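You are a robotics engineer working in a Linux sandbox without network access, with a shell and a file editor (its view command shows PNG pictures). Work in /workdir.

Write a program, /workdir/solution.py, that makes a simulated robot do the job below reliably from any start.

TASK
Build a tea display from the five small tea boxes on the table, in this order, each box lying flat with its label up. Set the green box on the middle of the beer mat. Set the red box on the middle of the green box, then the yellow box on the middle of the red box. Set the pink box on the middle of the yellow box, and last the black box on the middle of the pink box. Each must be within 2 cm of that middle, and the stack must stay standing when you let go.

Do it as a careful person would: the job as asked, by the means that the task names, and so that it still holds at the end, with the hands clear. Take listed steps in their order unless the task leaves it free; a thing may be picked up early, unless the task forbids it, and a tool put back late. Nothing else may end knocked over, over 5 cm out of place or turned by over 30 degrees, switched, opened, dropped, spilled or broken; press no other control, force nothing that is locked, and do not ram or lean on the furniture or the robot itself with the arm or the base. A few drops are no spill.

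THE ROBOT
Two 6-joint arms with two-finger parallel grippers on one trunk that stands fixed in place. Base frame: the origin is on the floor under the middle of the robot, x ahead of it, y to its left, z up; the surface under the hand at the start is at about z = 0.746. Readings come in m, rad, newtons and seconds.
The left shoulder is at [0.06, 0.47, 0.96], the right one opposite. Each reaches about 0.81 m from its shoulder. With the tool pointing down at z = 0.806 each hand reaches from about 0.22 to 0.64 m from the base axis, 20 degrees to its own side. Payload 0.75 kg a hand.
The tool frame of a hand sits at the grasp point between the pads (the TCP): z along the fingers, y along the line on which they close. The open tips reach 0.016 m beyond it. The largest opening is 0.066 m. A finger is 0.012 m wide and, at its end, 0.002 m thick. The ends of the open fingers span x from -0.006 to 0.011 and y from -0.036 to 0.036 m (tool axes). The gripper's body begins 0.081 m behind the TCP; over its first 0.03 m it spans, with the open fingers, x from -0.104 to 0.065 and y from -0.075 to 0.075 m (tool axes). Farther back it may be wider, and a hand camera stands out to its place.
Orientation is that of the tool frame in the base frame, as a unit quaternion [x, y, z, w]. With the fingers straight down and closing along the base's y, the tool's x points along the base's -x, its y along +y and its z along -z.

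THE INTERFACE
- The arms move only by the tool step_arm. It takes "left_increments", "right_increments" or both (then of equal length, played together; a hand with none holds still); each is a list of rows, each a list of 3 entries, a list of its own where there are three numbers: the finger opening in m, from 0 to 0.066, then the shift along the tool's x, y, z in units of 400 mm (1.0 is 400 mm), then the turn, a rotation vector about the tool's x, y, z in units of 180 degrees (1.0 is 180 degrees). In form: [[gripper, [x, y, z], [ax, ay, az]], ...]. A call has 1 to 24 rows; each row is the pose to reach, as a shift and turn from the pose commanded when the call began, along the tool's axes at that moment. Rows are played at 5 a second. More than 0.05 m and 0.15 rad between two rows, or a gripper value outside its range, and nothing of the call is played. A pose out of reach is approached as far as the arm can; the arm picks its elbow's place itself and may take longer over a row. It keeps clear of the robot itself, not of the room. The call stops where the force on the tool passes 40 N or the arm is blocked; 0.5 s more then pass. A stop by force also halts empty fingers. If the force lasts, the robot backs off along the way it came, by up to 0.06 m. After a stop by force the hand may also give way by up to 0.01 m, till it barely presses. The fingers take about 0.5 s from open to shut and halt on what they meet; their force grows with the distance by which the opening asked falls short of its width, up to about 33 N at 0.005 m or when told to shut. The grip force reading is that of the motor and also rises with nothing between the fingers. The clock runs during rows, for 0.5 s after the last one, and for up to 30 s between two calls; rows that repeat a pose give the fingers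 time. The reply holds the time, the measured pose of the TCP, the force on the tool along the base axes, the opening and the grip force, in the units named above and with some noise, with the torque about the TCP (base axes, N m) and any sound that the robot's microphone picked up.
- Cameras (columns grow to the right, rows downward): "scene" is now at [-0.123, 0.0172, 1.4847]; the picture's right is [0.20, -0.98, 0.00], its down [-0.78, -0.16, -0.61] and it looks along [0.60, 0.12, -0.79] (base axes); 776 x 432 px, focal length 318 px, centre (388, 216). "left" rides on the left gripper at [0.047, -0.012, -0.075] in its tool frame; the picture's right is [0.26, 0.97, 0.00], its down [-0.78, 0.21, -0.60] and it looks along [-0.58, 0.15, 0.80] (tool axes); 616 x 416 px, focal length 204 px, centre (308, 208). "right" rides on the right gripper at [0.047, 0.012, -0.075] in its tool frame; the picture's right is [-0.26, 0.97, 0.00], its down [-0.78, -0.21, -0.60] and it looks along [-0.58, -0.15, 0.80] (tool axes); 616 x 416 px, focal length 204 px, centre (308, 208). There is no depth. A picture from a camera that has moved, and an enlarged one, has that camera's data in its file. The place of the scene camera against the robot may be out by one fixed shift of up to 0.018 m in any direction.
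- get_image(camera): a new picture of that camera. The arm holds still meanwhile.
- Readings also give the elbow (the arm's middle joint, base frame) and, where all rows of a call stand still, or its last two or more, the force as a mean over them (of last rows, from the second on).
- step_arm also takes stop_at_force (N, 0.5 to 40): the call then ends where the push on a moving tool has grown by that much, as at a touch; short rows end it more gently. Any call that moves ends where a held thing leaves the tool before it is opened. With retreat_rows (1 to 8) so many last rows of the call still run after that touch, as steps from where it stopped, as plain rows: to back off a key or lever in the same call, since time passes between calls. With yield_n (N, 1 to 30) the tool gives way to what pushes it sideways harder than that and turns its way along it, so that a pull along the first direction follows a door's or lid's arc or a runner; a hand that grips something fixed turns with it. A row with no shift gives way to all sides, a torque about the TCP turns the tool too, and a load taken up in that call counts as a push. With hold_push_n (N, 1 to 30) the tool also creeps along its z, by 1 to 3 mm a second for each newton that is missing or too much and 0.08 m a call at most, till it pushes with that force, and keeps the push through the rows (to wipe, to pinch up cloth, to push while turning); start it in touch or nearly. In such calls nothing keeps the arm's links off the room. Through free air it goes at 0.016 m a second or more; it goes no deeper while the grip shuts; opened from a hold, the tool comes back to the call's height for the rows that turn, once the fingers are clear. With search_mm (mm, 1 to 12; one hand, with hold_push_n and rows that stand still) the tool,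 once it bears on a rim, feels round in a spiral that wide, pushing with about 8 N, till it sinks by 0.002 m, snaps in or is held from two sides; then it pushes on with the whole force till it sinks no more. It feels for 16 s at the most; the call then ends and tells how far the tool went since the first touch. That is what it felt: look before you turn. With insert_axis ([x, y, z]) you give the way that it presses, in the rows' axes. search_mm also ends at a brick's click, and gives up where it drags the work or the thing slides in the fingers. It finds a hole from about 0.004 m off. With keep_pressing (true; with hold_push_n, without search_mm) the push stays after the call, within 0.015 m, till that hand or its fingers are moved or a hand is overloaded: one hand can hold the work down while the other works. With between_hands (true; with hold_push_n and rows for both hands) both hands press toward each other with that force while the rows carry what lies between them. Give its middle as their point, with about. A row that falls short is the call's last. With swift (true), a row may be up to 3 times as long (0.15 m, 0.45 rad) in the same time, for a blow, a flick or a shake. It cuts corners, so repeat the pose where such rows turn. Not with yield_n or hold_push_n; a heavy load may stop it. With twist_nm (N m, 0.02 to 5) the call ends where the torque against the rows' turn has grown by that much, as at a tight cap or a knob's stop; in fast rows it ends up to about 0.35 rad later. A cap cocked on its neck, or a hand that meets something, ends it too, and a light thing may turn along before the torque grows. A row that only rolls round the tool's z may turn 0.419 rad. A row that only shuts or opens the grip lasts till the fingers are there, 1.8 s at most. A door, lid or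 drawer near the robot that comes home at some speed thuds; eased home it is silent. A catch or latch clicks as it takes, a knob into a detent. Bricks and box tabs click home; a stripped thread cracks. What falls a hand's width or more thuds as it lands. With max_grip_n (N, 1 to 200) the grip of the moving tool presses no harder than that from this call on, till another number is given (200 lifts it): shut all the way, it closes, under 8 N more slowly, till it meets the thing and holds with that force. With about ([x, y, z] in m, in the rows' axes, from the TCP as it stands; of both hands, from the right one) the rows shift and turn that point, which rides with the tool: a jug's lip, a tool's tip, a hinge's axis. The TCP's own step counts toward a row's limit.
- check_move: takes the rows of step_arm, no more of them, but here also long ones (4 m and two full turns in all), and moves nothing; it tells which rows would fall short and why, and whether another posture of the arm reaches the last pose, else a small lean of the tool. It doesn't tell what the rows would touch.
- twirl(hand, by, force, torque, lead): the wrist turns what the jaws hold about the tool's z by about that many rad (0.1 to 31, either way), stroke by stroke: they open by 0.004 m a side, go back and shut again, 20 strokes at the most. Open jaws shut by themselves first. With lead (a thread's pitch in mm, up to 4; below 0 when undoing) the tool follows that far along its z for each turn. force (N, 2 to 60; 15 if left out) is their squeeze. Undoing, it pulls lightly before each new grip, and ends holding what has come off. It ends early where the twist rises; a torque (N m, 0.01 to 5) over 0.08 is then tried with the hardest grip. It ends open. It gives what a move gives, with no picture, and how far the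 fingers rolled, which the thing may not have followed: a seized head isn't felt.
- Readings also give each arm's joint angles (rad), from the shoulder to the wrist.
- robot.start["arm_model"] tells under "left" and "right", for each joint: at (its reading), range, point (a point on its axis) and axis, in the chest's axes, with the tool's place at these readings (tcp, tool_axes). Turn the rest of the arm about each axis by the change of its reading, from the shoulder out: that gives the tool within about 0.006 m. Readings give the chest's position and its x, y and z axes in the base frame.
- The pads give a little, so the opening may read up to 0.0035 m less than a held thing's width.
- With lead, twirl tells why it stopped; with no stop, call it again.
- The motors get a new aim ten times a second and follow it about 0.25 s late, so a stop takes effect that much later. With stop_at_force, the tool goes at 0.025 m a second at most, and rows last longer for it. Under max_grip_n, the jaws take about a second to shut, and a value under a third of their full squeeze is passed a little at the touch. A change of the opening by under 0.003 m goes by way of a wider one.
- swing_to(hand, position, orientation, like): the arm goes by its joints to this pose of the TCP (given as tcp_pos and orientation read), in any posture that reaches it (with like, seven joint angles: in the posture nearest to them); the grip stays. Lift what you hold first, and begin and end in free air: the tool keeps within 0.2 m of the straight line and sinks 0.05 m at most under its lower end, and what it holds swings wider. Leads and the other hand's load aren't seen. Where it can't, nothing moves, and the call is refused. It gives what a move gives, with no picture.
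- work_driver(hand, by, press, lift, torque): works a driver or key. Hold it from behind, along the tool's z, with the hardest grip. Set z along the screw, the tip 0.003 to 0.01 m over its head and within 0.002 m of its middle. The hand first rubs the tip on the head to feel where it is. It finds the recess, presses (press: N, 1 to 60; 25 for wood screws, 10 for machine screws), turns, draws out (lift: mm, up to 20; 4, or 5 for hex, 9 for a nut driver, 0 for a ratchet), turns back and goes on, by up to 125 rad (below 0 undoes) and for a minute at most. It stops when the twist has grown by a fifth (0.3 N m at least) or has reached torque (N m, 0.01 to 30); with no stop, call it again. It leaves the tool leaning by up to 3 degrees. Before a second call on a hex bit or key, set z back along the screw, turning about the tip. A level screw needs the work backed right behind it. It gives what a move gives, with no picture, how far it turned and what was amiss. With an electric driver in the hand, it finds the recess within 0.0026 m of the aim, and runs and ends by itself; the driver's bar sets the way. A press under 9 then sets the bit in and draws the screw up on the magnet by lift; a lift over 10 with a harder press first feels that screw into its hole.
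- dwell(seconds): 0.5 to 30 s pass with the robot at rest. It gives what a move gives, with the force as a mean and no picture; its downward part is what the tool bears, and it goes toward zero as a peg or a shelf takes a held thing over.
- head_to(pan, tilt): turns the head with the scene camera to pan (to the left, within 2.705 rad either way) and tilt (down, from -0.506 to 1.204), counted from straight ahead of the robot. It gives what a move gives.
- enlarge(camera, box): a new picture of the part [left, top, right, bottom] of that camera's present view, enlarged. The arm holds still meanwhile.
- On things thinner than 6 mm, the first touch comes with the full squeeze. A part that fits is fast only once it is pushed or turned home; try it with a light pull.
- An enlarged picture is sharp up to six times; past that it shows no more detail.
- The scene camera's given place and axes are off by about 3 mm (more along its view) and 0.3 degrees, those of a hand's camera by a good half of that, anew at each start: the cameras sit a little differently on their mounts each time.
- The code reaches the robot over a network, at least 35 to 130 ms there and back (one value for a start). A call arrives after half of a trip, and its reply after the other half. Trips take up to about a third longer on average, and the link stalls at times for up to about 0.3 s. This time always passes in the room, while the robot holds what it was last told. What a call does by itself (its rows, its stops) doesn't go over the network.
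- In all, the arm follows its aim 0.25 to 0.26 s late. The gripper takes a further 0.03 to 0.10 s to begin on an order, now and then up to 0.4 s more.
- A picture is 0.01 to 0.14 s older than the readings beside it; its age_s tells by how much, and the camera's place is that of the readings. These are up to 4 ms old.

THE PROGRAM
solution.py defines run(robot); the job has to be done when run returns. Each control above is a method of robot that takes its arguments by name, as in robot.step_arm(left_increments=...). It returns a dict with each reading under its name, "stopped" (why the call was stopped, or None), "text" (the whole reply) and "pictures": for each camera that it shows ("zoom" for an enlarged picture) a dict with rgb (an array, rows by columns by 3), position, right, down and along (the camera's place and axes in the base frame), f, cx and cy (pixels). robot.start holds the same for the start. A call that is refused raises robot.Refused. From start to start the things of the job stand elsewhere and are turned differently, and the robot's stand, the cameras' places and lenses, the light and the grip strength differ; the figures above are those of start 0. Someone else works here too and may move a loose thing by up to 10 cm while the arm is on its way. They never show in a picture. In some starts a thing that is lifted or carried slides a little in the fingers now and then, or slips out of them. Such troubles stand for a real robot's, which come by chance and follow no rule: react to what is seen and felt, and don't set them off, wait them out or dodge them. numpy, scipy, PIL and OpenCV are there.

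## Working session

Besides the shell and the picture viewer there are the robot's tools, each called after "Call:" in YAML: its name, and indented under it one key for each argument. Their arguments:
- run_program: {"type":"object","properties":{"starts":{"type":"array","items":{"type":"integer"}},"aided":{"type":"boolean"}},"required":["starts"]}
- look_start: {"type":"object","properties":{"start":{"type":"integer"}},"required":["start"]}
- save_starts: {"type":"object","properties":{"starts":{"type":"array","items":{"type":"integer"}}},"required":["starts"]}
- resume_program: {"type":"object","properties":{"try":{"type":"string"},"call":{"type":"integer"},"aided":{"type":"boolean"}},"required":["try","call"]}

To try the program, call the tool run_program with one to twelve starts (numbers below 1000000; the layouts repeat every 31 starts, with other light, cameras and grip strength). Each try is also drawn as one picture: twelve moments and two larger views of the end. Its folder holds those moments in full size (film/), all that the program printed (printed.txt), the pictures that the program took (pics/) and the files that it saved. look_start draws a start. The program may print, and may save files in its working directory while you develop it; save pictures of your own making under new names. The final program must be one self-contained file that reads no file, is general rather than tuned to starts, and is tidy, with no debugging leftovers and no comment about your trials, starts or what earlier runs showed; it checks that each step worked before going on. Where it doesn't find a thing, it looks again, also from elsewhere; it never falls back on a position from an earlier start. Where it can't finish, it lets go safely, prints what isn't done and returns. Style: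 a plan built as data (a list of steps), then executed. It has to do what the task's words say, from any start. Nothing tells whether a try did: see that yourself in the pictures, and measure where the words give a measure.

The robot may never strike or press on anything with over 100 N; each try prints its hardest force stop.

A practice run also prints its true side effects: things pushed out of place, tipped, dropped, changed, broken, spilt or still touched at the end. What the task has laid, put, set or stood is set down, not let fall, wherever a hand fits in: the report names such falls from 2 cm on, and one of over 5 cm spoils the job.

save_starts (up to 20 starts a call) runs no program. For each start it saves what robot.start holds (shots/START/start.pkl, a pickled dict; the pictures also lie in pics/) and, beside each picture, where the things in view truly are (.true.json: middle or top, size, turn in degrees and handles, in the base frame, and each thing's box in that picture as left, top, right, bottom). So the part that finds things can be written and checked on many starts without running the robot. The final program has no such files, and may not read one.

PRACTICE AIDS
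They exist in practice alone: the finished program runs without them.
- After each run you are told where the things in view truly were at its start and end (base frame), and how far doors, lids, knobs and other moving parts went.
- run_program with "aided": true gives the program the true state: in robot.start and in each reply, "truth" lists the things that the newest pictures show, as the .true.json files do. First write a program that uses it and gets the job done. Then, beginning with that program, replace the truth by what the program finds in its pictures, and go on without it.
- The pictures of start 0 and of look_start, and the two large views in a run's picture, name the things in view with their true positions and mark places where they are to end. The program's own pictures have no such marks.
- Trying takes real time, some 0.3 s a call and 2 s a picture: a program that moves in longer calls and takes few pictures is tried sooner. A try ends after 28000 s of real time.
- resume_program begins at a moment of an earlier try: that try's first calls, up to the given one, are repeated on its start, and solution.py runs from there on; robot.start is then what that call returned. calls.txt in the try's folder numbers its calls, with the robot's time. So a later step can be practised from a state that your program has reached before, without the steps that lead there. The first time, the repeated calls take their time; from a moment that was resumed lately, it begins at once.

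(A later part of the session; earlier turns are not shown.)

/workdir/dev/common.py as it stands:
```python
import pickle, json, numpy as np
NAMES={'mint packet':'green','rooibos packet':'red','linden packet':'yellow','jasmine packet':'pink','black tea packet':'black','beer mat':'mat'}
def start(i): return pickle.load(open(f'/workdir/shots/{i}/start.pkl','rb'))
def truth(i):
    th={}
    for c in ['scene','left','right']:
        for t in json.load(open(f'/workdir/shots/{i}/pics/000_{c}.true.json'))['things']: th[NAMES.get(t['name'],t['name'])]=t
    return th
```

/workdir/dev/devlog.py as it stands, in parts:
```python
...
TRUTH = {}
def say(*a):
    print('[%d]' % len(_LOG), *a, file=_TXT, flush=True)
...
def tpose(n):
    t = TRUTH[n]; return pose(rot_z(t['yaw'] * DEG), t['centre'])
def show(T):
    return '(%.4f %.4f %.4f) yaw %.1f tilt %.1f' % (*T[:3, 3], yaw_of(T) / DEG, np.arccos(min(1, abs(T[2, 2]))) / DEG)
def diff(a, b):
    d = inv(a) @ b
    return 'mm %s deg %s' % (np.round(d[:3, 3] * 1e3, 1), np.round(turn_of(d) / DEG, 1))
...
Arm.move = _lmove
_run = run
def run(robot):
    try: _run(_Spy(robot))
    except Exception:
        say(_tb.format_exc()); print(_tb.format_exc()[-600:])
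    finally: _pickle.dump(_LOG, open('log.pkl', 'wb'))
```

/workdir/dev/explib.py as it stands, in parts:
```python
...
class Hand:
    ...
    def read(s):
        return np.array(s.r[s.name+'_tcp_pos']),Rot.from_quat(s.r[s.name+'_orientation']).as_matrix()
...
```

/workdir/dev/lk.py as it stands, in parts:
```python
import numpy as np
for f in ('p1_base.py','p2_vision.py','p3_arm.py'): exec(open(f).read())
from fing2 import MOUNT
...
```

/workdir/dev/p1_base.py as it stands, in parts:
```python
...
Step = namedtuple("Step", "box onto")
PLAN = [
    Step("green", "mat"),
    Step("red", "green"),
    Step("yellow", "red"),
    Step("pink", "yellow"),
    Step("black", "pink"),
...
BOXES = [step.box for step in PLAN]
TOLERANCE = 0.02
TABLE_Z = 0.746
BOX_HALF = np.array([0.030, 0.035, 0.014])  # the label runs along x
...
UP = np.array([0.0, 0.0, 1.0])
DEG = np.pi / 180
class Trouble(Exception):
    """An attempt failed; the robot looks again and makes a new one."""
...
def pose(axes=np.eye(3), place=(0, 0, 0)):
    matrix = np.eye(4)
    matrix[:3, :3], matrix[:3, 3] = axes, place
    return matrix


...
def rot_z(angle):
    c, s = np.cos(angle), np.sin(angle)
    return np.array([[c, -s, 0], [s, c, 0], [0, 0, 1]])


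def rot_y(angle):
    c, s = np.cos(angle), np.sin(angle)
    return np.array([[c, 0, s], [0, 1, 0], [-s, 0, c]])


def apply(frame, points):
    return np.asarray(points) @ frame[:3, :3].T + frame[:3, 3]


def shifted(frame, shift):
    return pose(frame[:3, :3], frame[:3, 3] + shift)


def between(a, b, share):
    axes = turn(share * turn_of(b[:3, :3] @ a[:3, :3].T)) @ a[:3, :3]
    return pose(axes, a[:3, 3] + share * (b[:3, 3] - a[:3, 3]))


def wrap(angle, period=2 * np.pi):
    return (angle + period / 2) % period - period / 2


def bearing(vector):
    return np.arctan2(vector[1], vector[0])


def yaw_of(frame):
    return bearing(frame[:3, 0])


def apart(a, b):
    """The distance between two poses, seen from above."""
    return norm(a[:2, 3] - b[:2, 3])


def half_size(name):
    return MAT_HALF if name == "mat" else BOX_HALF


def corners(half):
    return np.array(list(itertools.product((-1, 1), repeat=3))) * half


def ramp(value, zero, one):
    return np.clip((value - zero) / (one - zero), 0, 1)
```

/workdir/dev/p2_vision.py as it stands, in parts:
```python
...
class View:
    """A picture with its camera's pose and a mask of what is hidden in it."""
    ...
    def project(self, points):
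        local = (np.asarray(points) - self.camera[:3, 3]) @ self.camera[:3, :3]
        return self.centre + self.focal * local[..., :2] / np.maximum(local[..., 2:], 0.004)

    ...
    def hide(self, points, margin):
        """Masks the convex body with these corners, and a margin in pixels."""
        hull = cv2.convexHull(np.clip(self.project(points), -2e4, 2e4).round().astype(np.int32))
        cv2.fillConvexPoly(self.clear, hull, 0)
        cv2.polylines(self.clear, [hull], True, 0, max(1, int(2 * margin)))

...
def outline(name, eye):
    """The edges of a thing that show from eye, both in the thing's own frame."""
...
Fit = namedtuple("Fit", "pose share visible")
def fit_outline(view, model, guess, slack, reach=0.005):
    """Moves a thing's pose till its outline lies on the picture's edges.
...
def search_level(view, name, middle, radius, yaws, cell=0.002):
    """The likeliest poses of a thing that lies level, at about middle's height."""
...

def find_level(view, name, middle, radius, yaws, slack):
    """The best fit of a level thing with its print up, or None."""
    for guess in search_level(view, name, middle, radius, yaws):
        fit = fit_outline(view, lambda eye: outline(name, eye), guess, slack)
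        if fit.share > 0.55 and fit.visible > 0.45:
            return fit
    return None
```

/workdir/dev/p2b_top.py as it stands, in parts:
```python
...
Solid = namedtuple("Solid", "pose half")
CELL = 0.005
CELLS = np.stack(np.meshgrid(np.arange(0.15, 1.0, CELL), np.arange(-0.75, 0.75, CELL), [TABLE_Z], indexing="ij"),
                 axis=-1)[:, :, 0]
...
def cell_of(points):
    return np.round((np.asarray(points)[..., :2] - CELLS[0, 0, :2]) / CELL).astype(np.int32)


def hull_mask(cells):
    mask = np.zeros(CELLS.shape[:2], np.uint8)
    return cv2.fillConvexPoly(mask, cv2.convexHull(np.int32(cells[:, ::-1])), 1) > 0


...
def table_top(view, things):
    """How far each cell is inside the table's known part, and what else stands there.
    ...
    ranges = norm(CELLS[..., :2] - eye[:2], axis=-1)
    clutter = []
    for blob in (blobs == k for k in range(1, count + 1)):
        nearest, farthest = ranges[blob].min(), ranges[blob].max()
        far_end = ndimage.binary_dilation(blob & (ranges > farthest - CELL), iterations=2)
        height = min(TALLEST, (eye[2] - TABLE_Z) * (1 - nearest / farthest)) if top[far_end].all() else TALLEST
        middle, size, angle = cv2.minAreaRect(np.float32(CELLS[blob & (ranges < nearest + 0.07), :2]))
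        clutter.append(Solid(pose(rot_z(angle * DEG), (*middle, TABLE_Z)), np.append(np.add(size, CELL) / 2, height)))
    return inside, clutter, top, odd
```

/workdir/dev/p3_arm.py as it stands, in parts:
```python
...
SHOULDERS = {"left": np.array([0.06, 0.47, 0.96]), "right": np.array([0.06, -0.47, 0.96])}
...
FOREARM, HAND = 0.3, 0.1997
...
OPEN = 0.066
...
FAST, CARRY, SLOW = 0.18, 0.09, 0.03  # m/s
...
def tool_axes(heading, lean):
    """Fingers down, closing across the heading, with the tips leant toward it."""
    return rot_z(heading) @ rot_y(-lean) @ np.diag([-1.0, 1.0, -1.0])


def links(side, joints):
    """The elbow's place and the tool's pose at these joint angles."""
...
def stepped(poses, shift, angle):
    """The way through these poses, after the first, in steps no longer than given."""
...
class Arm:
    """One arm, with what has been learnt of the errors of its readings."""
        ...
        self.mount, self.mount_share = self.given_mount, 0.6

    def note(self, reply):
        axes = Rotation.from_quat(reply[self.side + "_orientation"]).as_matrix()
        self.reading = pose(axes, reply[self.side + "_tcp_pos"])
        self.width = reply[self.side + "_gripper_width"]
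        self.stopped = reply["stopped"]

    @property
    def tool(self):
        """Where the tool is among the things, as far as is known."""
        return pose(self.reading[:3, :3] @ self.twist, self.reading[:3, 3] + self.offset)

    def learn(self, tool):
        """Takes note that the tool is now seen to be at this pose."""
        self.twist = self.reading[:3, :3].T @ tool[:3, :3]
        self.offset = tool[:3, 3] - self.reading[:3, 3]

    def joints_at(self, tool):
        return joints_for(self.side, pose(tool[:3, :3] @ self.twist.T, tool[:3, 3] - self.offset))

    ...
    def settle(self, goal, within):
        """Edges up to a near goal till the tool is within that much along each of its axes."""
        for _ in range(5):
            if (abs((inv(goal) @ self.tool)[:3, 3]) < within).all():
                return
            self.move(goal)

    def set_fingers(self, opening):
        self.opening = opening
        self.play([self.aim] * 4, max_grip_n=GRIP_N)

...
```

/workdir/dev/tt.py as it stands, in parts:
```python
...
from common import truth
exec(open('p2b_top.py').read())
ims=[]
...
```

View /workdir/dev/a.png

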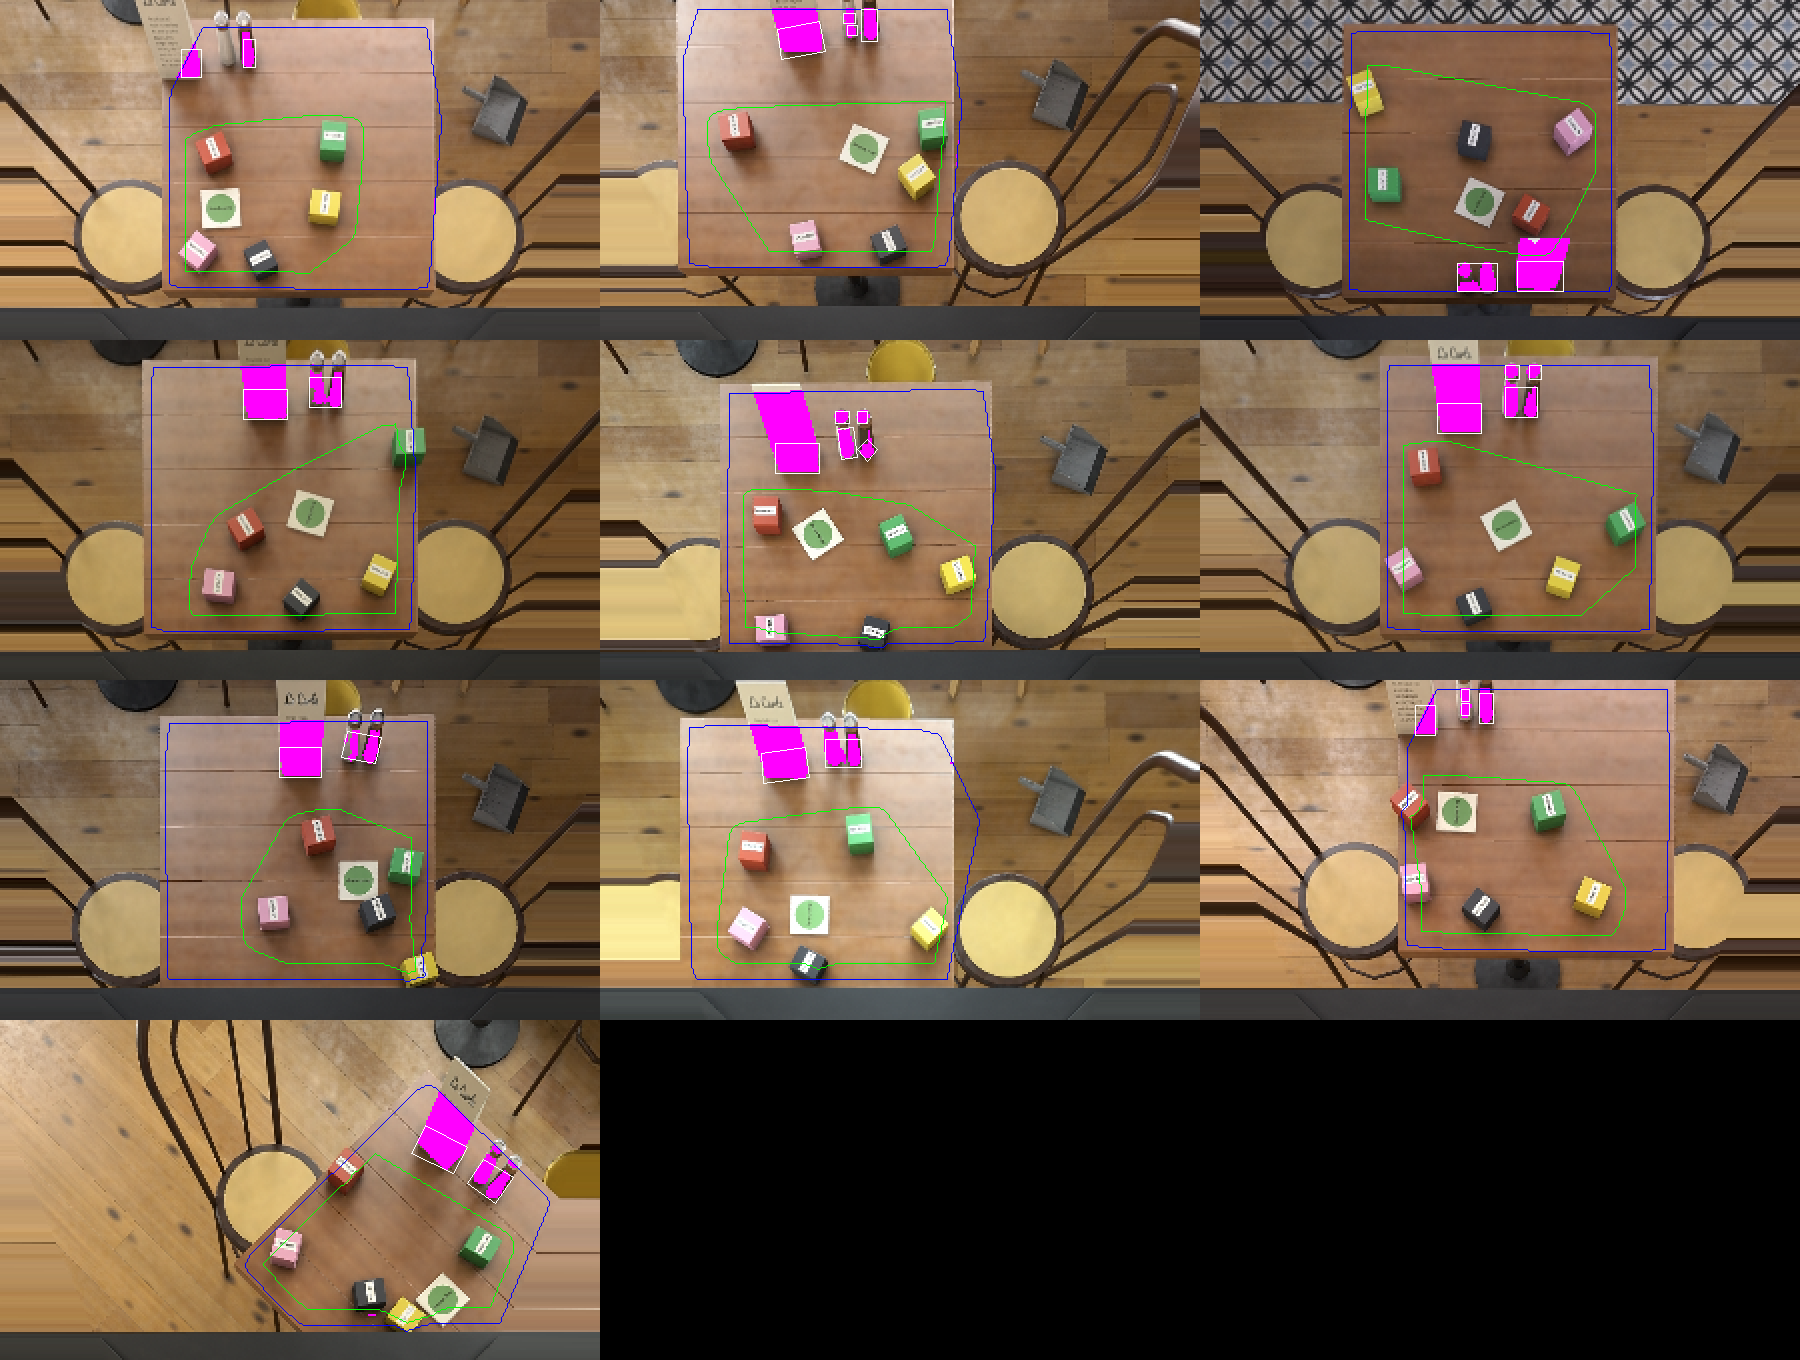

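```bash
cd /workdir/dev; python3 - <<'E'
s=open('p2b_top.py').read()
s=s.replace("return inside, clutter, top, odd","return inside, clutter")
open('p2b_top.py','w').write(s)
s=open('p2_vision.py').read()
a=s.index('def find_level')
s=s[:a]+'''def refit(view, name, guess, slack, reach=0.005):
    """Fits a thing's outline; a second round mends a guess that was far out."""
    fit = fit_outline(view, lambda eye: outline(name, eye), guess, slack, reach)
    if fit.share > 0.92:
        return fit
    again = fit_outline(view, lambda eye: outline(name, eye), pose(guess[:3, :3], fit.pose[:3, 3]), slack, reach)
    return max(fit, again, key=lambda fit: fit.share)


def is_good(fit):
    return fit.share > 0.6 and fit.visible > 0.35


def find_level(view, name, middle, radius, yaws, slack):
    """The best fit of a level thing with its print up, or None."""
    fits = (refit(view, name, guess, slack) for guess in search_level(view, name, middle, radius, yaws))
    return next(filter(is_good, fits), None)
'''
open('p2_vision.py','w').write(s)
E
cat > p4_table.py <<'E'
# ---------------------------------------------------------------- the table

GAZES = [(0.0, 0.88), (0.3, 0.98), (-0.3, 0.98)]  # the head's pan and tilt
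WORKSPACE = np.array([(x, y, TABLE_Z) for x in (0.2, 0.95) for y in (-0.55, 0.55)])
LEVEL_SLACK = [0.02, 0.02, 1e-4, 1e-3, 1e-3, 0.3]
ANY_YAW = np.arange(0, 180, 15) * DEG


def top_of(name, thing):
    return apply(thing, corners(half_size(name)))[:, 2].max()


class Table:
    """Where the things were last seen, and what else is on the table."""

    def __init__(self, robot):
        self.robot = robot
        self.things, self.missing = {}, []
        self.inside, self.clutter = None, []
        self.gaze, self.wide = None, None

    def head_view(self, gaze, points):
        """An enlarged picture that holds these points."""
        if gaze != self.gaze:
            self.robot.head_to(pan=gaze[0], tilt=gaze[1])
            self.gaze, self.wide = gaze, View(self.robot.get_image(camera="scene")["pictures"]["scene"])
        pixels, size = self.wide.project(points), self.wide.clear.shape[::-1]
        box = np.clip([pixels.min(axis=0), pixels.max(axis=0)], 0, size).astype(int)
        return View(self.robot.enlarge(camera="scene", box=box.ravel().tolist())["pictures"]["zoom"])

    def surroundings(self):
        if len(self.things) <= len(BOXES):
            return WORKSPACE
        return np.vstack([thing[:3, 3] + corners(np.array([0.08, 0.08, 0.02])) for thing in self.things.values()])

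    def survey(self):
        """Finds all things anew with the head's camera."""
        self.missing = BOXES + ["mat"]
        for gaze, points in [(GAZES[0], self.surroundings())] + [(gaze, WORKSPACE) for gaze in GAZES]:
            view = self.head_view(gaze, points)
            self.search(view)
            if self.inside is None and len(self.things) > 3:
                self.inside, self.clutter = table_top(view, self.things)
            if not self.missing:
                return

    def search(self, view):
        """Looks for the missing things, nearest first, as they hide those behind."""
        eye = view.camera[:3, 3]
        for name in sorted(BOXES + ["mat"], key=lambda name: norm(self.things.get(name, pose())[:3, 3] - eye)):
            if name in self.missing:
                thing = self.locate(view, name)
                if thing is None:
                    continue
                self.things[name] = thing
                self.missing.remove(name)
            if name != "mat":
                view.hide(apply(self.things[name], corners(BOX_HALF)), 1.5)

    def locate(self, view, name):
        last, half = self.things.get(name), half_size(name)[2]
        places = [(np.array([0.55, 0, TABLE_Z + half]), 0.55)]
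        if last is not None:
            fit = refit(view, name, last, LEVEL_SLACK)
            if fit.share > 0.75 and fit.visible > 0.15:
                return fit.pose
            places.insert(0, (last[:3, 3], 0.04))
        fits = [find_level(view, name, middle, radius, ANY_YAW, LEVEL_SLACK) for middle, radius in places]
        if any(fits):
            return max(filter(None, fits), key=lambda fit: fit.share).pose
        if last is not None and any(box not in self.missing for box in self.loads(name)):
            return last
        return None

    def loads(self, name):
        """The boxes that lie on a thing."""
        thing = self.things[name]
        reach = half_size(name)[1] + BOX_HALF[0] - 0.01
        return [box for box in BOXES if box in self.things and box != name and apart(self.things[box], thing) < reach
                and -0.005 < self.things[box][2, 3] - top_of(name, thing) - BOX_HALF[2] < 0.01]

    def is_done(self, step):
        box, base = self.things[step.box], self.things[step.onto]
        allowed = TOLERANCE * (0.85 if self.loads(step.box) else 0.5)
        return step.box in self.loads(step.onto) and box[2, 2] > 0.99 and apart(box, base) < allowed

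    def depth_inside(self, point):
        """How far a point is from the edge of the table's known part."""
        return self.inside[tuple(np.clip(cell_of(point), 0, np.array(self.inside.shape) - 1))]
E
cat > p5_plan.py <<'E'
# ---------------------------------------------------------------- choosing a move

# Carry: take a box at grip, bring it along way, let go at release over onto
# (None for the bare table).  Slide: draw a box along by a fingertip.
Carry = namedtuple("Carry", "arm box grip way release onto")
Slide = namedtuple("Slide", "arm box start end")

LEANS = np.arange(0, 46, 7.5) * DEG
JOINT_RANGES = np.array([(-2.0, -1.6, 0.72, -2.0, 0.25, -2.9), (2.0, 1.2, 2.75, 2.0, 2.1, 2.9)])
EASY_REACH = 0.57
TRAVEL_Z = 0.96
SHUT = 0.004
EXTRA_CARRY, EXTRA_SLIDE = 4.0, 3.0  # what one more move costs, in units of effort

# The hand and a held box as balls: x, y, z and radius.
FINGER_BALLS = np.array([(4, 2, 11, 5), (2, 6, -3, 9), (1, 9, -18, 14), (0, 14, -35, 20), (0, 14, -55, 25)]) / 1000
BODY_BALLS = np.array([(x, y, -98, 24) for x in (-15, 15) for y in (-55, -20, 20, 55)]
                      + [(55, -12, -83, 17), (55, 12, -83, 17), (-80, 0, -105, 30), (-50, 0, -110, 30),
                         (0, 0, -135, 40), (0, 0, -170, 40), (0, 0, -200, 40)]) / 1000
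BOX_BALLS = np.array([(x, y, 0, 14) for x in (-19, 0, 19) for y in (-24, 0, 24)]) / 1000
BOX_SOLE = np.array([(x, y, -1) for x in np.linspace(-1, 1, 5) for y in np.linspace(-1, 1, 5)]) * BOX_HALF


def ahead(heading):
    return np.array([np.cos(heading), np.sin(heading), 0])


def lean_of(tool):
    return np.arcsin(tool[2, 0] * -1)


def grip_pose(middle, heading, lean):
    """The tool's pose on a lying box whose long sides run along the heading."""
    return pose(tool_axes(heading, lean), middle + 0.009 * UP - 0.014 * lean * ahead(heading))


def hover_pose(tool):
    """Short of a pose, with what lies there in the middle of the hand's picture."""
    back = UP - tool[:3, 2]
    return shifted(tool, 0.09 * back / norm(back))


def lookout_poses(arm, release):
    """Beside a stack, where the hand's camera sees it past the box in the hand."""
    across = release[:3, 1]
    forward = np.cross(across, UP)
    return [shifted(release, 0.035 * UP + 0.1 * side * across
                    + (0.015 + side * arm.mount[1, 3] - 0.05 * lean_of(release)) * forward) for side in (-1, 1)]


def raised(arm, tool, height):
    """The pose lifted to a height, and drawn in as far as the reach demands."""
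    if height <= tool[2, 3]:
        return tool
    tool = shifted(tool, (height - tool[2, 3]) * UP)
    wrist = tool[:3, 3] - arm.offset - HAND * tool[:3, 2] - SHOULDERS[arm.side]
    spare = np.sqrt(EASY_REACH ** 2 - wrist[2] ** 2) / norm(wrist[:2]) - 1
    return shifted(tool, min(spare, 0) * wrist * (1, 1, 0))


class Planner:
    """Chooses the next move for one box, by the effort of the poses that it takes."""

    def __init__(self, table, arms, box):
        self.table, self.arms, self.box, self.thing = table, arms, box, table.things[box]
        solids = [Solid(thing, half_size(name)) for name, thing in table.things.items() if name != box] + table.clutter
        self.to_solids = np.array([inv(solid.pose)[:3] for solid in solids])
        self.halves = np.array([solid.half for solid in solids])

    def gaps(self, points):
        """The distance of each point from the nearest other thing."""
        local = points @ self.to_solids[:, :, :3].transpose(0, 2, 1) + self.to_solids[:, None, :, 3]
        return norm(np.maximum(abs(local) - self.halves[:, None], 0), axis=2).min(axis=0)

    def room(self, thing):
        return self.gaps(apply(thing, BOX_SOLE)).min()

    def effort(self, arm, tool, opening=OPEN, held=None):
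        """Grows as the arm nears its limits or other things; infinite past them."""
        joints = arm.joints_at(tool)
        if (joints < JOINT_RANGES[0]).any() or (joints > JOINT_RANGES[1]).any():
            return np.inf
        balls = np.vstack([(FINGER_BALLS + (0, opening / 2, 0, 0)) * (1, side, 1, 1) for side in (-1, 1)] + [BODY_BALLS])
        wrist, elbow = tool[:3, 3] - HAND * tool[:3, 2], links(arm.side, joints)[0]
        points = [apply(tool, balls[:, :3]), wrist + np.outer((0.2, 0.4, 0.6), elbow - wrist)]
        radii, cost = [balls[:, 3], [0.04] * 3], 0
        if held is not None:
            points.append(apply(tool @ held, BOX_BALLS[:, :3]))
            radii.append(BOX_BALLS[:, 3] + 0.008)
            cost = ramp(self.table.depth_inside(tool[:3, 3]), 0.04, 0)
        points = np.vstack(points)
        gaps = np.minimum(self.gaps(points), points[:, 2] - TABLE_Z) - np.concatenate(radii)
        if gaps.min() < 0:
            return np.inf
        return cost + 2 * ramp(joints[2], 1.0, 0.72) ** 2 + ramp(joints[4], 0.5, 0.25) + (ramp(gaps, 0.018, 0) ** 2).sum() / 2

    def visit(self, arm, tool, opening=OPEN):
        """The effort of coming down to a pose from the travelling height."""
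        cost = self.effort(arm, tool, opening)
        if cost == np.inf:
            return cost
        hover = hover_pose(tool)
        way = (hover, between(hover, raised(arm, hover, TRAVEL_Z), 0.5))
        return cost + max(self.effort(arm, step) for step in way) / 2 + lean_of(tool) ** 2 / 2

    def grips(self, middle, headings, extra=lambda arm, tool: 0):
        """For each arm and lean that serves, the effort and pose of its best grip."""
        found = {}
        for arm, lean in itertools.product(self.arms, LEANS):
            outward = bearing(middle - SHOULDERS[arm.side])
            for heading in headings(outward):
                askew = abs(wrap(heading - outward))
                tool = grip_pose(middle, heading, lean)
                cost = self.visit(arm, tool) + askew ** 2 / 4 if askew < 2 else np.inf
                cost += extra(arm, tool) if cost < np.inf else 0
                if cost < found.get((arm, lean), (np.inf,))[0]:
                    found[arm, lean] = cost, tool
        return found

    def picks(self, thing):
        return self.grips(thing[:3, 3], lambda outward: yaw_of(thing) + np.array([-0.5, 0.5]) * np.pi)

    def lookout(self, arm, release):
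        held = inv(grip_pose(np.zeros(3), 0, lean_of(release))) @ pose(rot_z(np.pi / 2))
        return min(((self.effort(arm, tool, held=held), tool) for tool in lookout_poses(arm, release)), key=first)

    def places(self, onto):
        base = self.table.things[onto]
        middle = np.append(base[:2, 3], top_of(onto, base) + BOX_HALF[2])
        return self.grips(middle, lambda outward: outward + np.array([0, -0.5, 0.5, -1, 1]),
                          lambda arm, tool: self.lookout(arm, tool)[0] / 2)

    def way(self, arm, grip, end):
        """The lowest clear way for the box in the hand, or None."""
        held, lifted = inv(grip) @ self.thing, shifted(grip, 0.028 * UP)
        for height in grip[2, 3] + np.arange(0.028, 0.2, 0.025):
            way = [lifted, raised(arm, lifted, height), raised(arm, end, height), end]
            if all(self.effort(arm, tool, held=held) < np.inf for tool in stepped(way[1:], 0.02, 0.2)):
                return way
        return None

    def carry(self, picks, places, onto=None):
        """The effort and move of the easiest carry between such grips."""
        for cost, (arm, lean) in sorted(((picks[key][0] + places[key][0], key) for key in picks if key in places), key=first):
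            grip, release = picks[arm, lean][1], places[arm, lean][1]
            way = self.way(arm, grip, self.lookout(arm, release)[1] if onto else shifted(release, 0.035 * UP))
            if way:
                return cost, Carry(arm, self.box, grip, way, release, onto)
        return np.inf, None

    def stopover(self, picks, places):
        """The easiest carry to a free spot from which the box can go on to places."""
        options = []
        for middle in CELLS[::6, ::6][self.table.inside[::6, ::6] > 0.05] + BOX_HALF[2] * UP:
            if self.gaps(middle[None] - BOX_HALF[2] * UP)[0] < 0.055 or apart(pose(place=middle), self.thing) < 0.02:
                continue
            for yaw in np.arange(0, 180, 30) * DEG:
                spot = pose(rot_z(yaw), middle)
                grips = self.picks(spot)
                onward = (cheapest(grips, places) if places else least(grips)) + 2 * ramp(self.room(spot), 0.05, 0.01)
                onward += ramp(self.table.depth_inside(middle), 0.1, 0.05) + 2 * apart(spot, self.thing)
                options.append((cheapest(picks, grips) + onward, onward, grips))
        for total, onward, grips in sorted(options, key=first)[:12]:
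            cost, move = self.carry(picks, grips) if total < np.inf else (total, None)
            if move:
                return cost + onward + EXTRA_CARRY, move
        return np.inf, None

    def strokes(self, shift):
        """The ways to draw the box along by a fingertip on its top, with their efforts."""
        for arm, lean, swerve in itertools.product(self.arms, np.arange(0, 53, 13) * DEG, (0, -0.6, 0.6, -1.2, 1.2)):
            axes = tool_axes(bearing(self.thing[:3, 3] - SHOULDERS[arm.side]) + swerve, lean)
            spot = self.thing[:3, 3] + BOX_HALF[2] * UP + 0.012 * shift / norm(shift)
            start = pose(axes, spot - axes @ (0.008, 0, 0.016))
            cost = self.visit(arm, start, SHUT) + swerve ** 2 / 4
            if cost < np.inf:
                cost += max(self.effort(arm, shifted(start, share * shift), SHUT) for share in (0.5, 1)) / 2
                yield cost, Slide(arm, self.box, start, shifted(start, shift))

    def slide(self, places):
        """The easiest slide after which the box can be taken."""
        options, edge = [], min(0.04, self.table.depth_inside(self.thing[:3, 3]))
        room = min(0.012, self.room(self.thing) - 0.001)
        for heading in np.arange(0, 360, 20) * DEG:
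            for length in np.arange(0.01, 0.2, 0.01):
                spot = shifted(self.thing, length * ahead(heading))
                if self.room(spot) < room or self.table.depth_inside(spot[:3, 3]) < edge:
                    break
                if length > 0.025 and round(100 * length) % 2:
                    grips = self.picks(spot)
                    onward = min(cheapest(grips, places), least(grips) + least(places) + EXTRA_CARRY + 2)
                    options.append((onward + 12 * length + ramp(self.room(spot), 0.03, 0), length * ahead(heading)))
        moves = [(onward + cost / 2 + EXTRA_SLIDE, move) for onward, shift in sorted(options, key=first)[:6]
                 for cost, move in self.strokes(shift)]
        return min(moves, key=first, default=(np.inf, None))

    def next_move(self, onto):
        """A move that brings the box onto a thing or nearer to that, or with None aside."""
        picks, places = self.picks(self.thing), self.places(onto) if onto else {}
        if onto and not places:
            return None
        options = [self.carry(picks, places, onto)]
        floor = (least(places) if onto else 0) + 1
        if options[0][0] > floor + EXTRA_SLIDE and self.thing[2, 3] < TABLE_Z + 0.02:
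            options.append(self.slide(places or picks))
        if min(options, key=first)[0] > floor + EXTRA_CARRY + least(picks):
            options.append(self.stopover(picks, places))
        cost, move = min(options, key=first)
        return move if cost < np.inf else None


def first(items):
    return items[0]


def least(grips):
    return min(map(first, grips.values()), default=np.inf)


def cheapest(picks, places):
    return min((picks[key][0] + places[key][0] for key in picks if key in places), default=np.inf)
E
cat > simplan.py <<'E'
import sys,time,numpy as np
for f in ('p1_base.py','p2_vision.py','p2b_top.py','p3_arm.py','p4_table.py','p5_plan.py'): exec(open(f).read())
from common import start,truth
class R: pass
def world(i):
    r=R(); r.start=start(i); T=truth(i); tb=Table(r)
    tb.things={n:pose(rot_z(T[n]['yaw']*DEG),T[n]['centre']) for n in BOXES+['mat']}
    among=hull_mask(cell_of(np.vstack([apply(t,corners(half_size(n))) for n,t in tb.things.items()])))
    tb.inside=ndimage.distance_transform_edt(ndimage.distance_transform_edt(~among)*CELL<.01)*CELL
    tb.clutter=[Solid(pose(rot_z(t['yaw']*DEG),(*t['centre'][:2],TABLE_Z)),np.array([.05,.035,.15] if 'menu' in n else [.025,.025,.09])) for n,t in T.items() if n not in tb.things]
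    return tb,[Arm(r,s) for s in SHOULDERS]
def sim(i,rng=None):
    tb,arms=world(i); out=[]; t0=time.time(); tm=0
    who=None if rng is None else rng.choice(BOXES+['mat'])
    for k in range(25):
        todo=[s for s in PLAN if not tb.is_done(s)]
        if not todo: break
        s=todo[0]
        if who in s:
            P=Planner(tb,arms,who) if who!='mat' else None
            for _ in range(100):
                c=shifted(tb.things[who],rng.uniform(.06,.1)*ahead(rng.uniform(0,7)))
                if tb.depth_inside(c[:3,3])>0.01 and min(apart(c,t) for n,t in tb.things.items() if n!=who)>.1: tb.things[who]=c; out.append('~'+who); break
            who=None
        t1=time.time(); m=Planner(tb,arms,s.box).next_move(s.onto); tm=max(tm,time.time()-t1)
        if m is None: out.append('STUCK '+s.box+str(np.round(tb.things[s.box][:2,3],2))+str(np.round(tb.things['mat'][:2,3],2))); break
        if isinstance(m,Slide):
            d=m.end[:3,3]-m.start[:3,3]; tb.things[s.box]=shifted(tb.things[s.box],.9*d); out.append('%s:S%s%d(%.2f)'%(s.box[0],m.arm.side[0],100*norm(d)+.5,m.arm.joints_at(m.start)[2]))
        else:
            tb.things[s.box]=m.release@inv(m.grip)@tb.things[s.box]
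            out.append('%s:%s%s%d(%.2f,%.2f)'%(s.box[0],'C' if m.onto else 'T',m.arm.side[0],lean_of(m.grip)/DEG+.5,m.arm.joints_at(m.grip)[2],m.arm.joints_at(m.release)[2]))
    print(i,'%.1f/%.1f'%(tm,time.time()-t0),' '.join(out),flush=True)
if __name__=='__main__':
    for i in range(31): sim(i,np.random.default_rng(i+100*int(sys.argv[1])) if len(sys.argv)>1 else None)
E
timeout 550 python3 simplan.py
```

```text
0 0.1/0.1 g:Sr3(1.02) STUCK green[ 0.59 -0.24][ 0.62 -0.12]
1 0.5/0.7 g:Sr13(1.06) g:Cl45(0.93,1.76) r:Cl15(1.05,1.73) y:Cl45(0.92,2.05) p:Cl0(2.05,1.40) b:Cl0(1.60,1.37)
2 0.8/1.5 g:Sr7(1.26) g:Cr30(0.94,0.85) r:Tl38(0.93,1.26) r:Cr38(0.98,1.06) y:Tr7(1.67,1.16) y:Cr38(1.64,1.06) p:Cr30(1.26,0.81) b:Cr38(1.77,1.01)
3 0.2/0.3 g:Cr23(1.51,0.94) r:Sl5(0.95) r:Cl38(1.01,1.10) y:Cr30(1.83,1.13) p:Cl38(1.93,1.08) b:Cr30(1.25,1.08)
4 0.0/0.2 g:Cl38(0.98,2.03) r:Cl0(1.40,1.79) y:Cl23(1.11,2.08) p:Cl0(2.25,1.75) b:Cl0(2.20,1.72)
5 1.3/1.7 g:Sr17(0.92) g:Cl38(0.91,0.90) r:Sl7(1.08) r:Cl38(0.97,0.91) y:Tr0(1.71,1.10) y:Cl38(0.91,0.91) p:Cl38(1.88,0.89) b:Cl45(1.14,1.06)
6 0.1/0.2 g:Sr17(1.04) g:Cl38(0.90,0.99) r:Cl38(1.18,0.99) y:Cl30(1.26,0.75) p:Cl38(2.05,0.97) b:Cl38(1.59,0.94)
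7 0.9/2.5 g:Tr7(1.31,1.16) g:Cr38(1.61,0.75) r:Cl45(0.96,1.08) y:Tr7(1.15,1.03) y:Cr45(1.61,0.97) p:Tl0(1.75,1.37) p:Cl38(1.84,1.08) b:Cl38(1.65,1.05)
8 0.3/0.5 g:Cr0(2.08,2.44) r:Sr9(1.07) r:Cr7(0.98,2.48) y:Cr0(2.36,2.41) p:Cr45(0.78,2.58) b:Cr0(1.96,2.34)
9 0.0/0.2 g:Cl38(1.02,1.64) r:Cl23(0.92,1.71) y:Cl15(1.17,1.58) p:Cl0(1.98,1.28) b:Cl0(2.22,1.24)
10 0.1/0.2 g:Cl45(0.78,1.29) r:Sl9(1.07) r:Cl30(0.96,1.04) y:Cl30(1.70,1.03) p:Cl30(1.92,1.13) b:Cl30(2.45,1.10)
11 1.4/2.4 g:Tr45(0.97,0.92) g:Cl30(1.53,0.98) r:Cl30(1.01,0.98) y:Sr13(1.24) y:Cl30(0.85,0.97) p:Cl30(2.14,0.94) b:Cl30(1.74,0.90)
12 1.1/1.3 g:Sr7(1.06) g:Cl38(0.89,1.02) r:Cl38(1.84,1.03) y:Cl30(1.09,0.98) p:Tl0(2.10,1.60) p:Cl38(2.02,1.16) b:Cl30(1.74,0.92)
13 0.2/0.4 g:Cr38(0.94,0.78) r:Sl5(0.92) r:Cr38(0.83,0.79) y:Cr38(2.21,0.78) p:Cl0(1.60,1.22) b:Cl15(1.07,1.52)
14 0.0/0.0 g:Cl38(0.97,1.35) STUCK red[0.66 0.24][0.58 0.14]
15 0.0/0.2 g:Cr30(0.91,0.92) r:Cl0(1.01,1.51) y:Cr38(1.66,1.11) p:Cl0(2.33,1.47) b:Cl0(1.91,1.44)
16 0.1/0.3 g:Sr5(0.97) g:Cr38(0.94,0.92) r:Cl38(1.36,1.00) y:Cr38(2.04,1.09) p:Cl38(1.26,0.98) b:Cl38(1.33,0.95)
17 0.1/0.2 g:Cl15(1.47,1.06) r:Cr30(1.64,0.87) y:Cl45(0.74,1.52) STUCK pink[ 0.66 -0.18][0.5  0.05]
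18 0.1/0.1 STUCK green[ 0.65 -0.12][0.6  0.06]
19 0.9/1.6 g:Cr30(1.16,1.11) r:Sl5(1.45) r:Cl45(1.52,0.80) y:Sr5(1.68) y:Cr38(2.16,1.13) p:Cl45(2.15,0.80) b:Cr30(1.54,1.04)
20 0.1/0.3 g:Sr11(0.93) g:Cr38(0.90,1.02) r:Cl38(1.70,0.89) y:Cr30(1.89,0.98) p:Cl45(2.10,1.07) b:Cr38(1.18,1.13)
21 0.4/0.5 g:Sr15(1.28) g:Cl45(0.82,1.28) r:Cl30(1.43,1.15) y:Cl30(0.82,1.14) p:Cl30(1.68,1.12) b:Cl23(1.98,0.85)
22 0.3/0.4 g:Cl45(0.81,0.87) r:Cl38(1.37,0.90) y:Sr9(1.44) y:Cl38(0.92,0.90) p:Cl45(2.31,1.08) b:Cl45(1.86,1.06)
23 0.1/0.2 g:Cr38(1.12,0.97) r:Sl3(1.16) r:Cr45(0.75,0.95) y:Cr38(1.93,0.97) p:Cr38(1.82,0.95) b:Cr38(1.98,0.92)
24 0.1/0.3 g:Sr9(0.93) g:Cl30(0.94,1.23) r:Cl30(0.92,1.23) y:Cl23(1.16,1.03) p:Cl23(2.08,1.00) b:Cl30(1.54,1.17)
25 0.1/0.2 g:Sr15(0.98) g:Cl38(0.98,1.08) r:Cl38(2.23,1.09) y:Cl38(0.94,1.09) p:Cl30(1.59,1.03) b:Cl38(1.74,1.19)
26 0.1/0.3 g:Sr17(1.08) g:Cr23(0.82,1.08) r:Cl23(1.56,0.89) y:Cl38(0.94,1.13) p:Cl30(1.80,1.07) b:Cr23(1.31,1.00)
27 0.4/0.6 g:Sr7(1.07) g:Cl15(0.96,1.55) r:Cl7(1.49,1.39) y:Cl38(0.81,1.82) p:Cl0(2.44,1.17) b:Cl7(1.71,1.31)
28 0.0/0.1 g:Cr45(0.98,1.33) r:Cl38(1.06,1.10) y:Cr23(1.92,1.01) p:Cl30(2.42,1.03) b:Cl30(2.02,1.00)
29 1.2/1.3 g:Tr30(1.75,1.02) g:Cl30(1.02,1.05) r:Cl30(1.42,1.05) y:Cl38(0.96,1.08) p:Cl38(1.81,1.21) b:Cl38(1.40,1.18)
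30 0.1/0.3 g:Cr0(1.45,1.22) r:Sr9(0.98) r:Cr38(0.86,1.56) y:Cr0(2.45,1.19) p:Cr23(0.99,1.59) b:Cr45(1.84,1.87)
```

```bash
cd /workdir/dev; python3 - <<'E'
s=open('p5_plan.py').read()
s=s.replace('''    def __init__(self, table, arms, box):
        self.table, self.arms, self.box, self.thing = table, arms, box, table.things[box]
        solids = [Solid(thing, half_size(name)) for name, thing in table.things.items() if name != box] + table.clutter
''','''    def __init__(self, table, arms, box, without=None):
        self.table, self.arms, self.box, self.thing = table, arms, box, table.things[box]
        solids = table.clutter + [Solid(thing, half_size(name)) for name, thing in table.things.items()
                                  if name not in (box, without)]
''')
s=s.replace('''    def stopover(self, picks, places):
        """The easiest carry to a free spot from which the box can go on to places."""
        options = []
        for middle in CELLS[::6, ::6][self.table.inside[::6, ::6] > 0.05] + BOX_HALF[2] * UP:
            if self.gaps(middle[None] - BOX_HALF[2] * UP)[0] < 0.055 or apart(pose(place=middle), self.thing) < 0.02:
                continue
''','''    def stopover(self, picks, places, shunned=()):
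        """The easiest carry to a free spot from which the box can go on to places."""
        options, spots = [], CELLS[::6, ::6][self.table.inside[::6, ::6] > 0.05]
        for middle in spots[self.gaps(spots) > 0.055] + BOX_HALF[2] * UP:
            if any(apart(pose(place=middle), place) < 0.17 for place in shunned):
                continue
''')
s=s.replace('''    def next_move(self, onto):
        """A move that brings the box onto a thing or nearer to that, or with None aside."""
        picks, places = self.picks(self.thing), self.places(onto) if onto else {}
        if onto and not places:
            return None
        options = [self.carry(picks, places, onto)]
        floor = (least(places) if onto else 0) + 1
        if options[0][0] > floor + EXTRA_SLIDE and self.thing[2, 3] < TABLE_Z + 0.02:
            options.append(self.slide(places or picks))
        if min(options, key=first)[0] > floor + EXTRA_CARRY + least(picks):
            options.append(self.stopover(picks, places))
        cost, move = min(options, key=first)
        return move if cost < np.inf else None
''','''    def toward(self, onto):
        """A move that puts the box onto a thing or makes that possible, or None."""
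        picks, places = self.picks(self.thing), self.places(onto)
        options = [self.carry(picks, places, onto)]
        if places and options[0][0] > least(places) + EXTRA_SLIDE + 1 and self.thing[2, 3] < TABLE_Z + 0.02:
            options.append(self.slide(places))
        if min(options, key=first)[0] > least(picks) + least(places) + EXTRA_CARRY + 1:
            options.append(self.stopover(picks, places))
        return min(options, key=first)[1]

    def aside(self, shunned):
        """A move that takes the box to the bare table, away from some places, or None."""
        return self.stopover(self.picks(self.thing), None, shunned)[1]


def choose_move(table, arms, step):
    """The next move for a step, after clearing away any box that hinders it."""
    places = [table.things[step.box], table.things[step.onto]]
    loads = [box for name in step for box in table.loads(name) if box != step.box]
    if loads:
        while table.loads(loads[0]):
            loads = table.loads(loads[0])
        return Planner(table, arms, loads[0]).aside(places[1:])
    move = Planner(table, arms, step.box).toward(step.onto)
    later = [box for box in BOXES[BOXES.index(step.box) + 1:] if box in table.things]
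    for box in sorted(later, key=lambda box: apart(table.things[box], places[0])):
        if move is None and Planner(table, arms, step.box, without=box).toward(step.onto):
            move = Planner(table, arms, box).aside(places[:1] + [table.things[box]])
    return move
''')
open('p5_plan.py','w').write(s)
s=open('simplan.py').read()
s=s.replace("m=Planner(tb,arms,s.box).next_move(s.onto)","m=choose_move(tb,arms,s)").replace("        if isinstance(m,Slide):","        s=Step(m.box,None)\n        if isinstance(m,Slide):").replace("CELL<.01)","CELL<.03)")
open('simplan.py','w').write(s)
E
cat > p6_job.py <<'E'
# ---------------------------------------------------------------- making a move

PARKS = {"left": pose(tool_axes(0, 0), (0.3, 0.52, 1.05)), "right": pose(tool_axes(0, 0), (0.3, -0.52, 1.05))}
HAND_SLACK = [0.01, 0.01, 0.01, 0.04, 0.04, 0.1]
STRAIGHTEST = 0.6  # past this elbow angle, friction reads as a blow
MOST_MOVES = 45


def sight(arm, view, name, thing):
    """Corrects the arm's idea of its place by a known thing; tells by how much."""
    fit = find_level(view, name, thing[:3, 3], 0.04, yaw_of(thing) + np.arange(-12, 13, 6) * DEG, HAND_SLACK)
    if fit is None:
        raise Trouble(f"{name} is not where it was")
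    arm.learn(thing @ inv(fit.pose) @ arm.tool)
    return apart(fit.pose, thing)


def check_reach(arm, tool):
    if arm.joints_at(tool)[2] < STRAIGHTEST:
        raise Trouble(f"it is too far for the {arm.side} arm")


def approach(arm, box, thing, tool, height):
    """Brings the open hand to a height over a pose, till two looks at the box agree."""
    hover = hover_pose(tool)
    arm.move(raised(arm, hover, TRAVEL_Z), speed=FAST)
    arm.move(hover, speed=CARRY)
    known = arm.twist, arm.offset
    try:
        sight(arm, arm.view(), box, thing)
        check_reach(arm, tool)
        offset = arm.offset
        arm.move(shifted(tool, (height + 0.01) * UP))
        sight(arm, arm.view(), box, thing)
        for _ in range(4):
            if norm(arm.offset - offset) > 0.012:
                break
            arm.move(shifted(tool, height * UP))
            if sight(arm, arm.view(), box, thing) < 0.002:
                return
        raise Trouble(f"{box} does not lie still")
    except Trouble:
        arm.twist, arm.offset = known
        raise


def take(arm, box, thing, grip):
    approach(arm, box, thing, grip, 0.029)
    arm.settle(shifted(grip, 0.027 * UP), (0.003, 0.0007, 0.003))
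    for height in (0.014, 0):
        arm.move(shifted(grip, height * UP))
        if arm.tool[2, 3] - grip[2, 3] - height > 0.0055:
            raise Trouble(f"a finger came down on {box}")
    arm.set_fingers(0)
    if not arm.holds:
        raise Trouble(f"the fingers did not close on {box}")


def in_hand(arm, view, box, held):
    """The box's pose in the tool frame, as it may have slid; masks it in the view."""
    if not arm.holds:
        raise Trouble(f"{box} has left the fingers")
    best = Fit(arm.tool @ held, 0.45, 0)
    for size, (x, z, swing) in itertools.product((0, 1, 2), itertools.product((0, -1, 1), repeat=3)):
        if best.share < 0.75 and bool(size) == any((x, z, swing)):
            slip = pose(rot_y(0.15 * size * swing), (0.007 * size * x, 0, 0.007 * size * z))
            fit = fit_outline(view, lambda eye: outline(box, eye), arm.tool @ slip @ held, [0.005] * 3 + [0.07] * 3)
            best = max(best, fit, key=lambda fit: fit.share)
    view.hide(apply(best.pose, corners(BOX_HALF)), 4)
    return inv(arm.tool) @ best.pose


def set_down(arm, release):
    """Lowers the box till it rests, lets go and lifts the fingers off it."""
    arm.move(shifted(release, 0.008 * UP))
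    arm.settle(shifted(release, 0.006 * UP), 0.0025)
    for _ in range(2):
        arm.move(shifted(release, -0.003 * UP))
        if arm.tool[2, 3] < release[2, 3] + 0.001:
            break
    arm.set_fingers(OPEN)


def make_carry(table, move):
    arm, box, thing = move.arm, move.box, table.things[move.box]
    take(arm, box, thing, move.grip)
    held = inv(move.grip) @ thing
    goal = move.release @ held
    try:
        arm.move(move.way[0])
        arm.move(*move.way[1:], speed=CARRY)
        view = arm.view()
        held = in_hand(arm, view, box, held)
        if move.onto:
            sight(arm, view, move.onto, table.things[move.onto])
            check_reach(arm, goal @ inv(held))
            arm.move(shifted(goal @ inv(held), 0.035 * UP), shifted(goal @ inv(held), 0.025 * UP), speed=CARRY / 2)
            view = arm.view()
            held = in_hand(arm, view, box, held)
            fit = refit(view, move.onto, table.things[move.onto], HAND_SLACK)
            if fit.visible > 0.3 and fit.share < 0.3:
                raise Trouble(f"{move.onto} is not where it was")
    except Trouble:
        if arm.holds:
            height = max(tool[2, 3] for tool in move.way)
            arm.move(raised(arm, arm.tool, height), raised(arm, move.way[0], height), move.way[0], speed=CARRY)
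            set_down(arm, thing @ inv(in_hand(arm, arm.view(), box, held)))
        raise
    set_down(arm, goal @ inv(held))
    table.things[box] = goal


def make_slide(table, move):
    arm, box = move.arm, move.box
    approach(arm, box, table.things[box], move.start, 0.012)
    arm.set_fingers(SHUT)
    arm.settle(shifted(move.start, 0.005 * UP), 0.003)
    arm.move(shifted(move.start, -0.005 * UP))
    arm.move(shifted(move.end, -0.005 * UP))
    table.things[box] = shifted(table.things[box], move.end[:3, 3] - move.start[:3, 3])


def withdraw(arm):
    """Opens the hand and takes it up and out of the head camera's sight."""
    if arm.opening == 0:
        arm.set_fingers(OPEN)
    for _ in range(3):
        try:
            if arm.tool[2, 3] < TRAVEL_Z - 0.02:
                clear = shifted(arm.tool, 0.035 * UP)
                arm.move(clear)
                arm.opening = OPEN
                arm.move(raised(arm, clear, max(TRAVEL_Z, clear[2, 3] + 0.02)), speed=CARRY)
            break
        except Trouble as trouble:
            print(trouble)
    arm.swing(PARKS[arm.side])


def run(robot):
    arms, table = [Arm(robot, side) for side in SHOULDERS], Table(robot)
    for arm in arms:
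        arm.swing(PARKS[arm.side])
    for moves in itertools.count():
        table.survey()
        undone = list(itertools.dropwhile(table.is_done, PLAN))
        if not undone or moves == MOST_MOVES or set(undone[0]) & set(table.missing):
            break
        move = choose_move(table, arms, undone[0])
        if move is None:
            break
        try:
            (make_slide if isinstance(move, Slide) else make_carry)(table, move)
        except Trouble as trouble:
            print(f"Trying again: {trouble}")
        withdraw(move.arm)
    for step in undone:
        print(f"Not done: {step.box} onto {step.onto}")
    if not undone:
        print("The display stands.")
E
python3 - <<'E'
s=open('p3_arm.py').read()
s=s.replace('''    def learn(self''','''    @property
    def holds(self):
        return self.opening == 0 and self.width > 0.02

    def learn(self''')
open('p3_arm.py','w').write(s)
s=open('p4_table.py').read()
s=s.replace('''    def is_done(self, step):
''','''    def is_done(self, step):
        if set(step) & set(self.missing):
            return False
''')
open('p4_table.py','w').write(s)
s=open('devlog.py').read()
s=s.replace("_run = run\n",'''def _wrap(name, after):
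    f = globals().get(name)
    if f is None: return
    def g(*a, **k):
        r = f(*a, **k); after(r, *a, **k); return r
    globals()[name] = g
_fl = find_level
def find_level(view, name, middle, radius, yaws, slack):
    f = _fl(view, name, middle, radius, yaws, slack)
    if slack is HAND_SLACK: say('   sight', name, None if f is None else 'share %.2f vis %.2f' % (f.share, f.visible) + ' off %s tilt %.1f' % (np.round((f.pose[:3, 3] - middle) * 1e3, 1), np.arccos(min(1, f.pose[2, 2])) / DEG))
    return f
_wrap('in_hand', lambda r, arm, view, box, held: say('   in hand', box, diff(held, r)))
def _chosen(m, table, arms, step):
    if m is None: say('NO MOVE', step); return
    if isinstance(m, Slide): say('SLIDE', m.box, m.arm.side, 'lean %.0f' % (lean_of(m.start) / DEG), np.round(m.end[:3, 3] - m.start[:3, 3], 3))
    else: say('CARRY', m.box, m.arm.side, 'lean %.0f' % (lean_of(m.grip) / DEG), 'onto', m.onto, np.round(m.release[:3, 3], 3), 'heights', [round(float(t[2, 3]), 3) for t in m.way])
_wrap('choose_move', _chosen)
_survey = Table.survey
def _lsurvey(s, *a):
    _survey(s, *a)
    say('SURVEY missing', s.missing, ' | '.join(n[:3] + ' ' + show(t) for n, t in s.things.items()))
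    if TRUTH: say(' TRUTH', ' | '.join(n[:3] + ' ' + show(tpose(n)) for n in s.things if n in TRUTH))
    _STATES.append((len(_LOG), dict(s.things), s.inside, s.clutter))
Table.survey = _lsurvey
_STATES = []
_print = print
def print(*a, **k):
    _print(*a, **k)
    if 'file' not in k: _print('[%d] PRINT' % len(_LOG), *a, file=_TXT, flush=True)
_run = run
''').replace("    finally: _pickle.dump(_LOG, open('log.pkl', 'wb'))","    finally: _pickle.dump(_LOG, open('log.pkl', 'wb')); _pickle.dump([(a,b,c,[tuple(x) for x in d]) for a,b,c,d in _STATES], open('states.pkl', 'wb'))")
open('devlog.py','w').write(s)
E
cat > build.py <<'E'
import sys,ast
parts=['p1_base.py','p2_vision.py','p2b_top.py','p3_arm.py','p4_table.py','p5_plan.py','p6_job.py']
s='\n\n\n'.join(open('/workdir/dev/'+p).read().strip('\n') for p in parts)+'\n'
if 'dev' in sys.argv: s+=open('/workdir/dev/devlog.py').read()
ast.parse(s); open('/workdir/solution.py','w').write(s); print(len(s.splitlines()),'lines')
E
python3 build.py dev; timeout 550 python3 simplan.py | grep -E "STUCK|^(0|14|17|18) "; df -h /workdir | tail -1
```

```text
1131 lines
0 0.6/0.8 g:Sr3(1.02) g:Sr3(1.12) STUCK green[ 0.61 -0.26][ 0.62 -0.12]
14 0.1/0.2 g:Cl38(0.97,1.35) r:Sl3(1.11) r:Cl45(0.88,1.46) y:Cl23(1.44,1.07) p:Cl15(2.23,0.90) b:Cl23(1.61,1.09)
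17 0.2/0.5 g:Cl15(1.47,1.06) r:Cr30(1.64,0.87) y:Cl45(0.74,1.52) p:Sr19(0.89) p:Cr38(0.86,1.06) b:Sl15(0.90) b:Cl30(0.93,1.35)
18 1.9/2.9 g:Sr9(1.03) g:Tr38(0.89,1.15) g:Cl38(1.63,0.93) r:Cl30(1.68,0.90) y:Sr15(1.48) y:Cl38(0.96,1.09) p:Cl38(2.43,1.08) b:Cl38(1.99,1.05)
/dev/vda        252G  1.9G   80G   3% /
```

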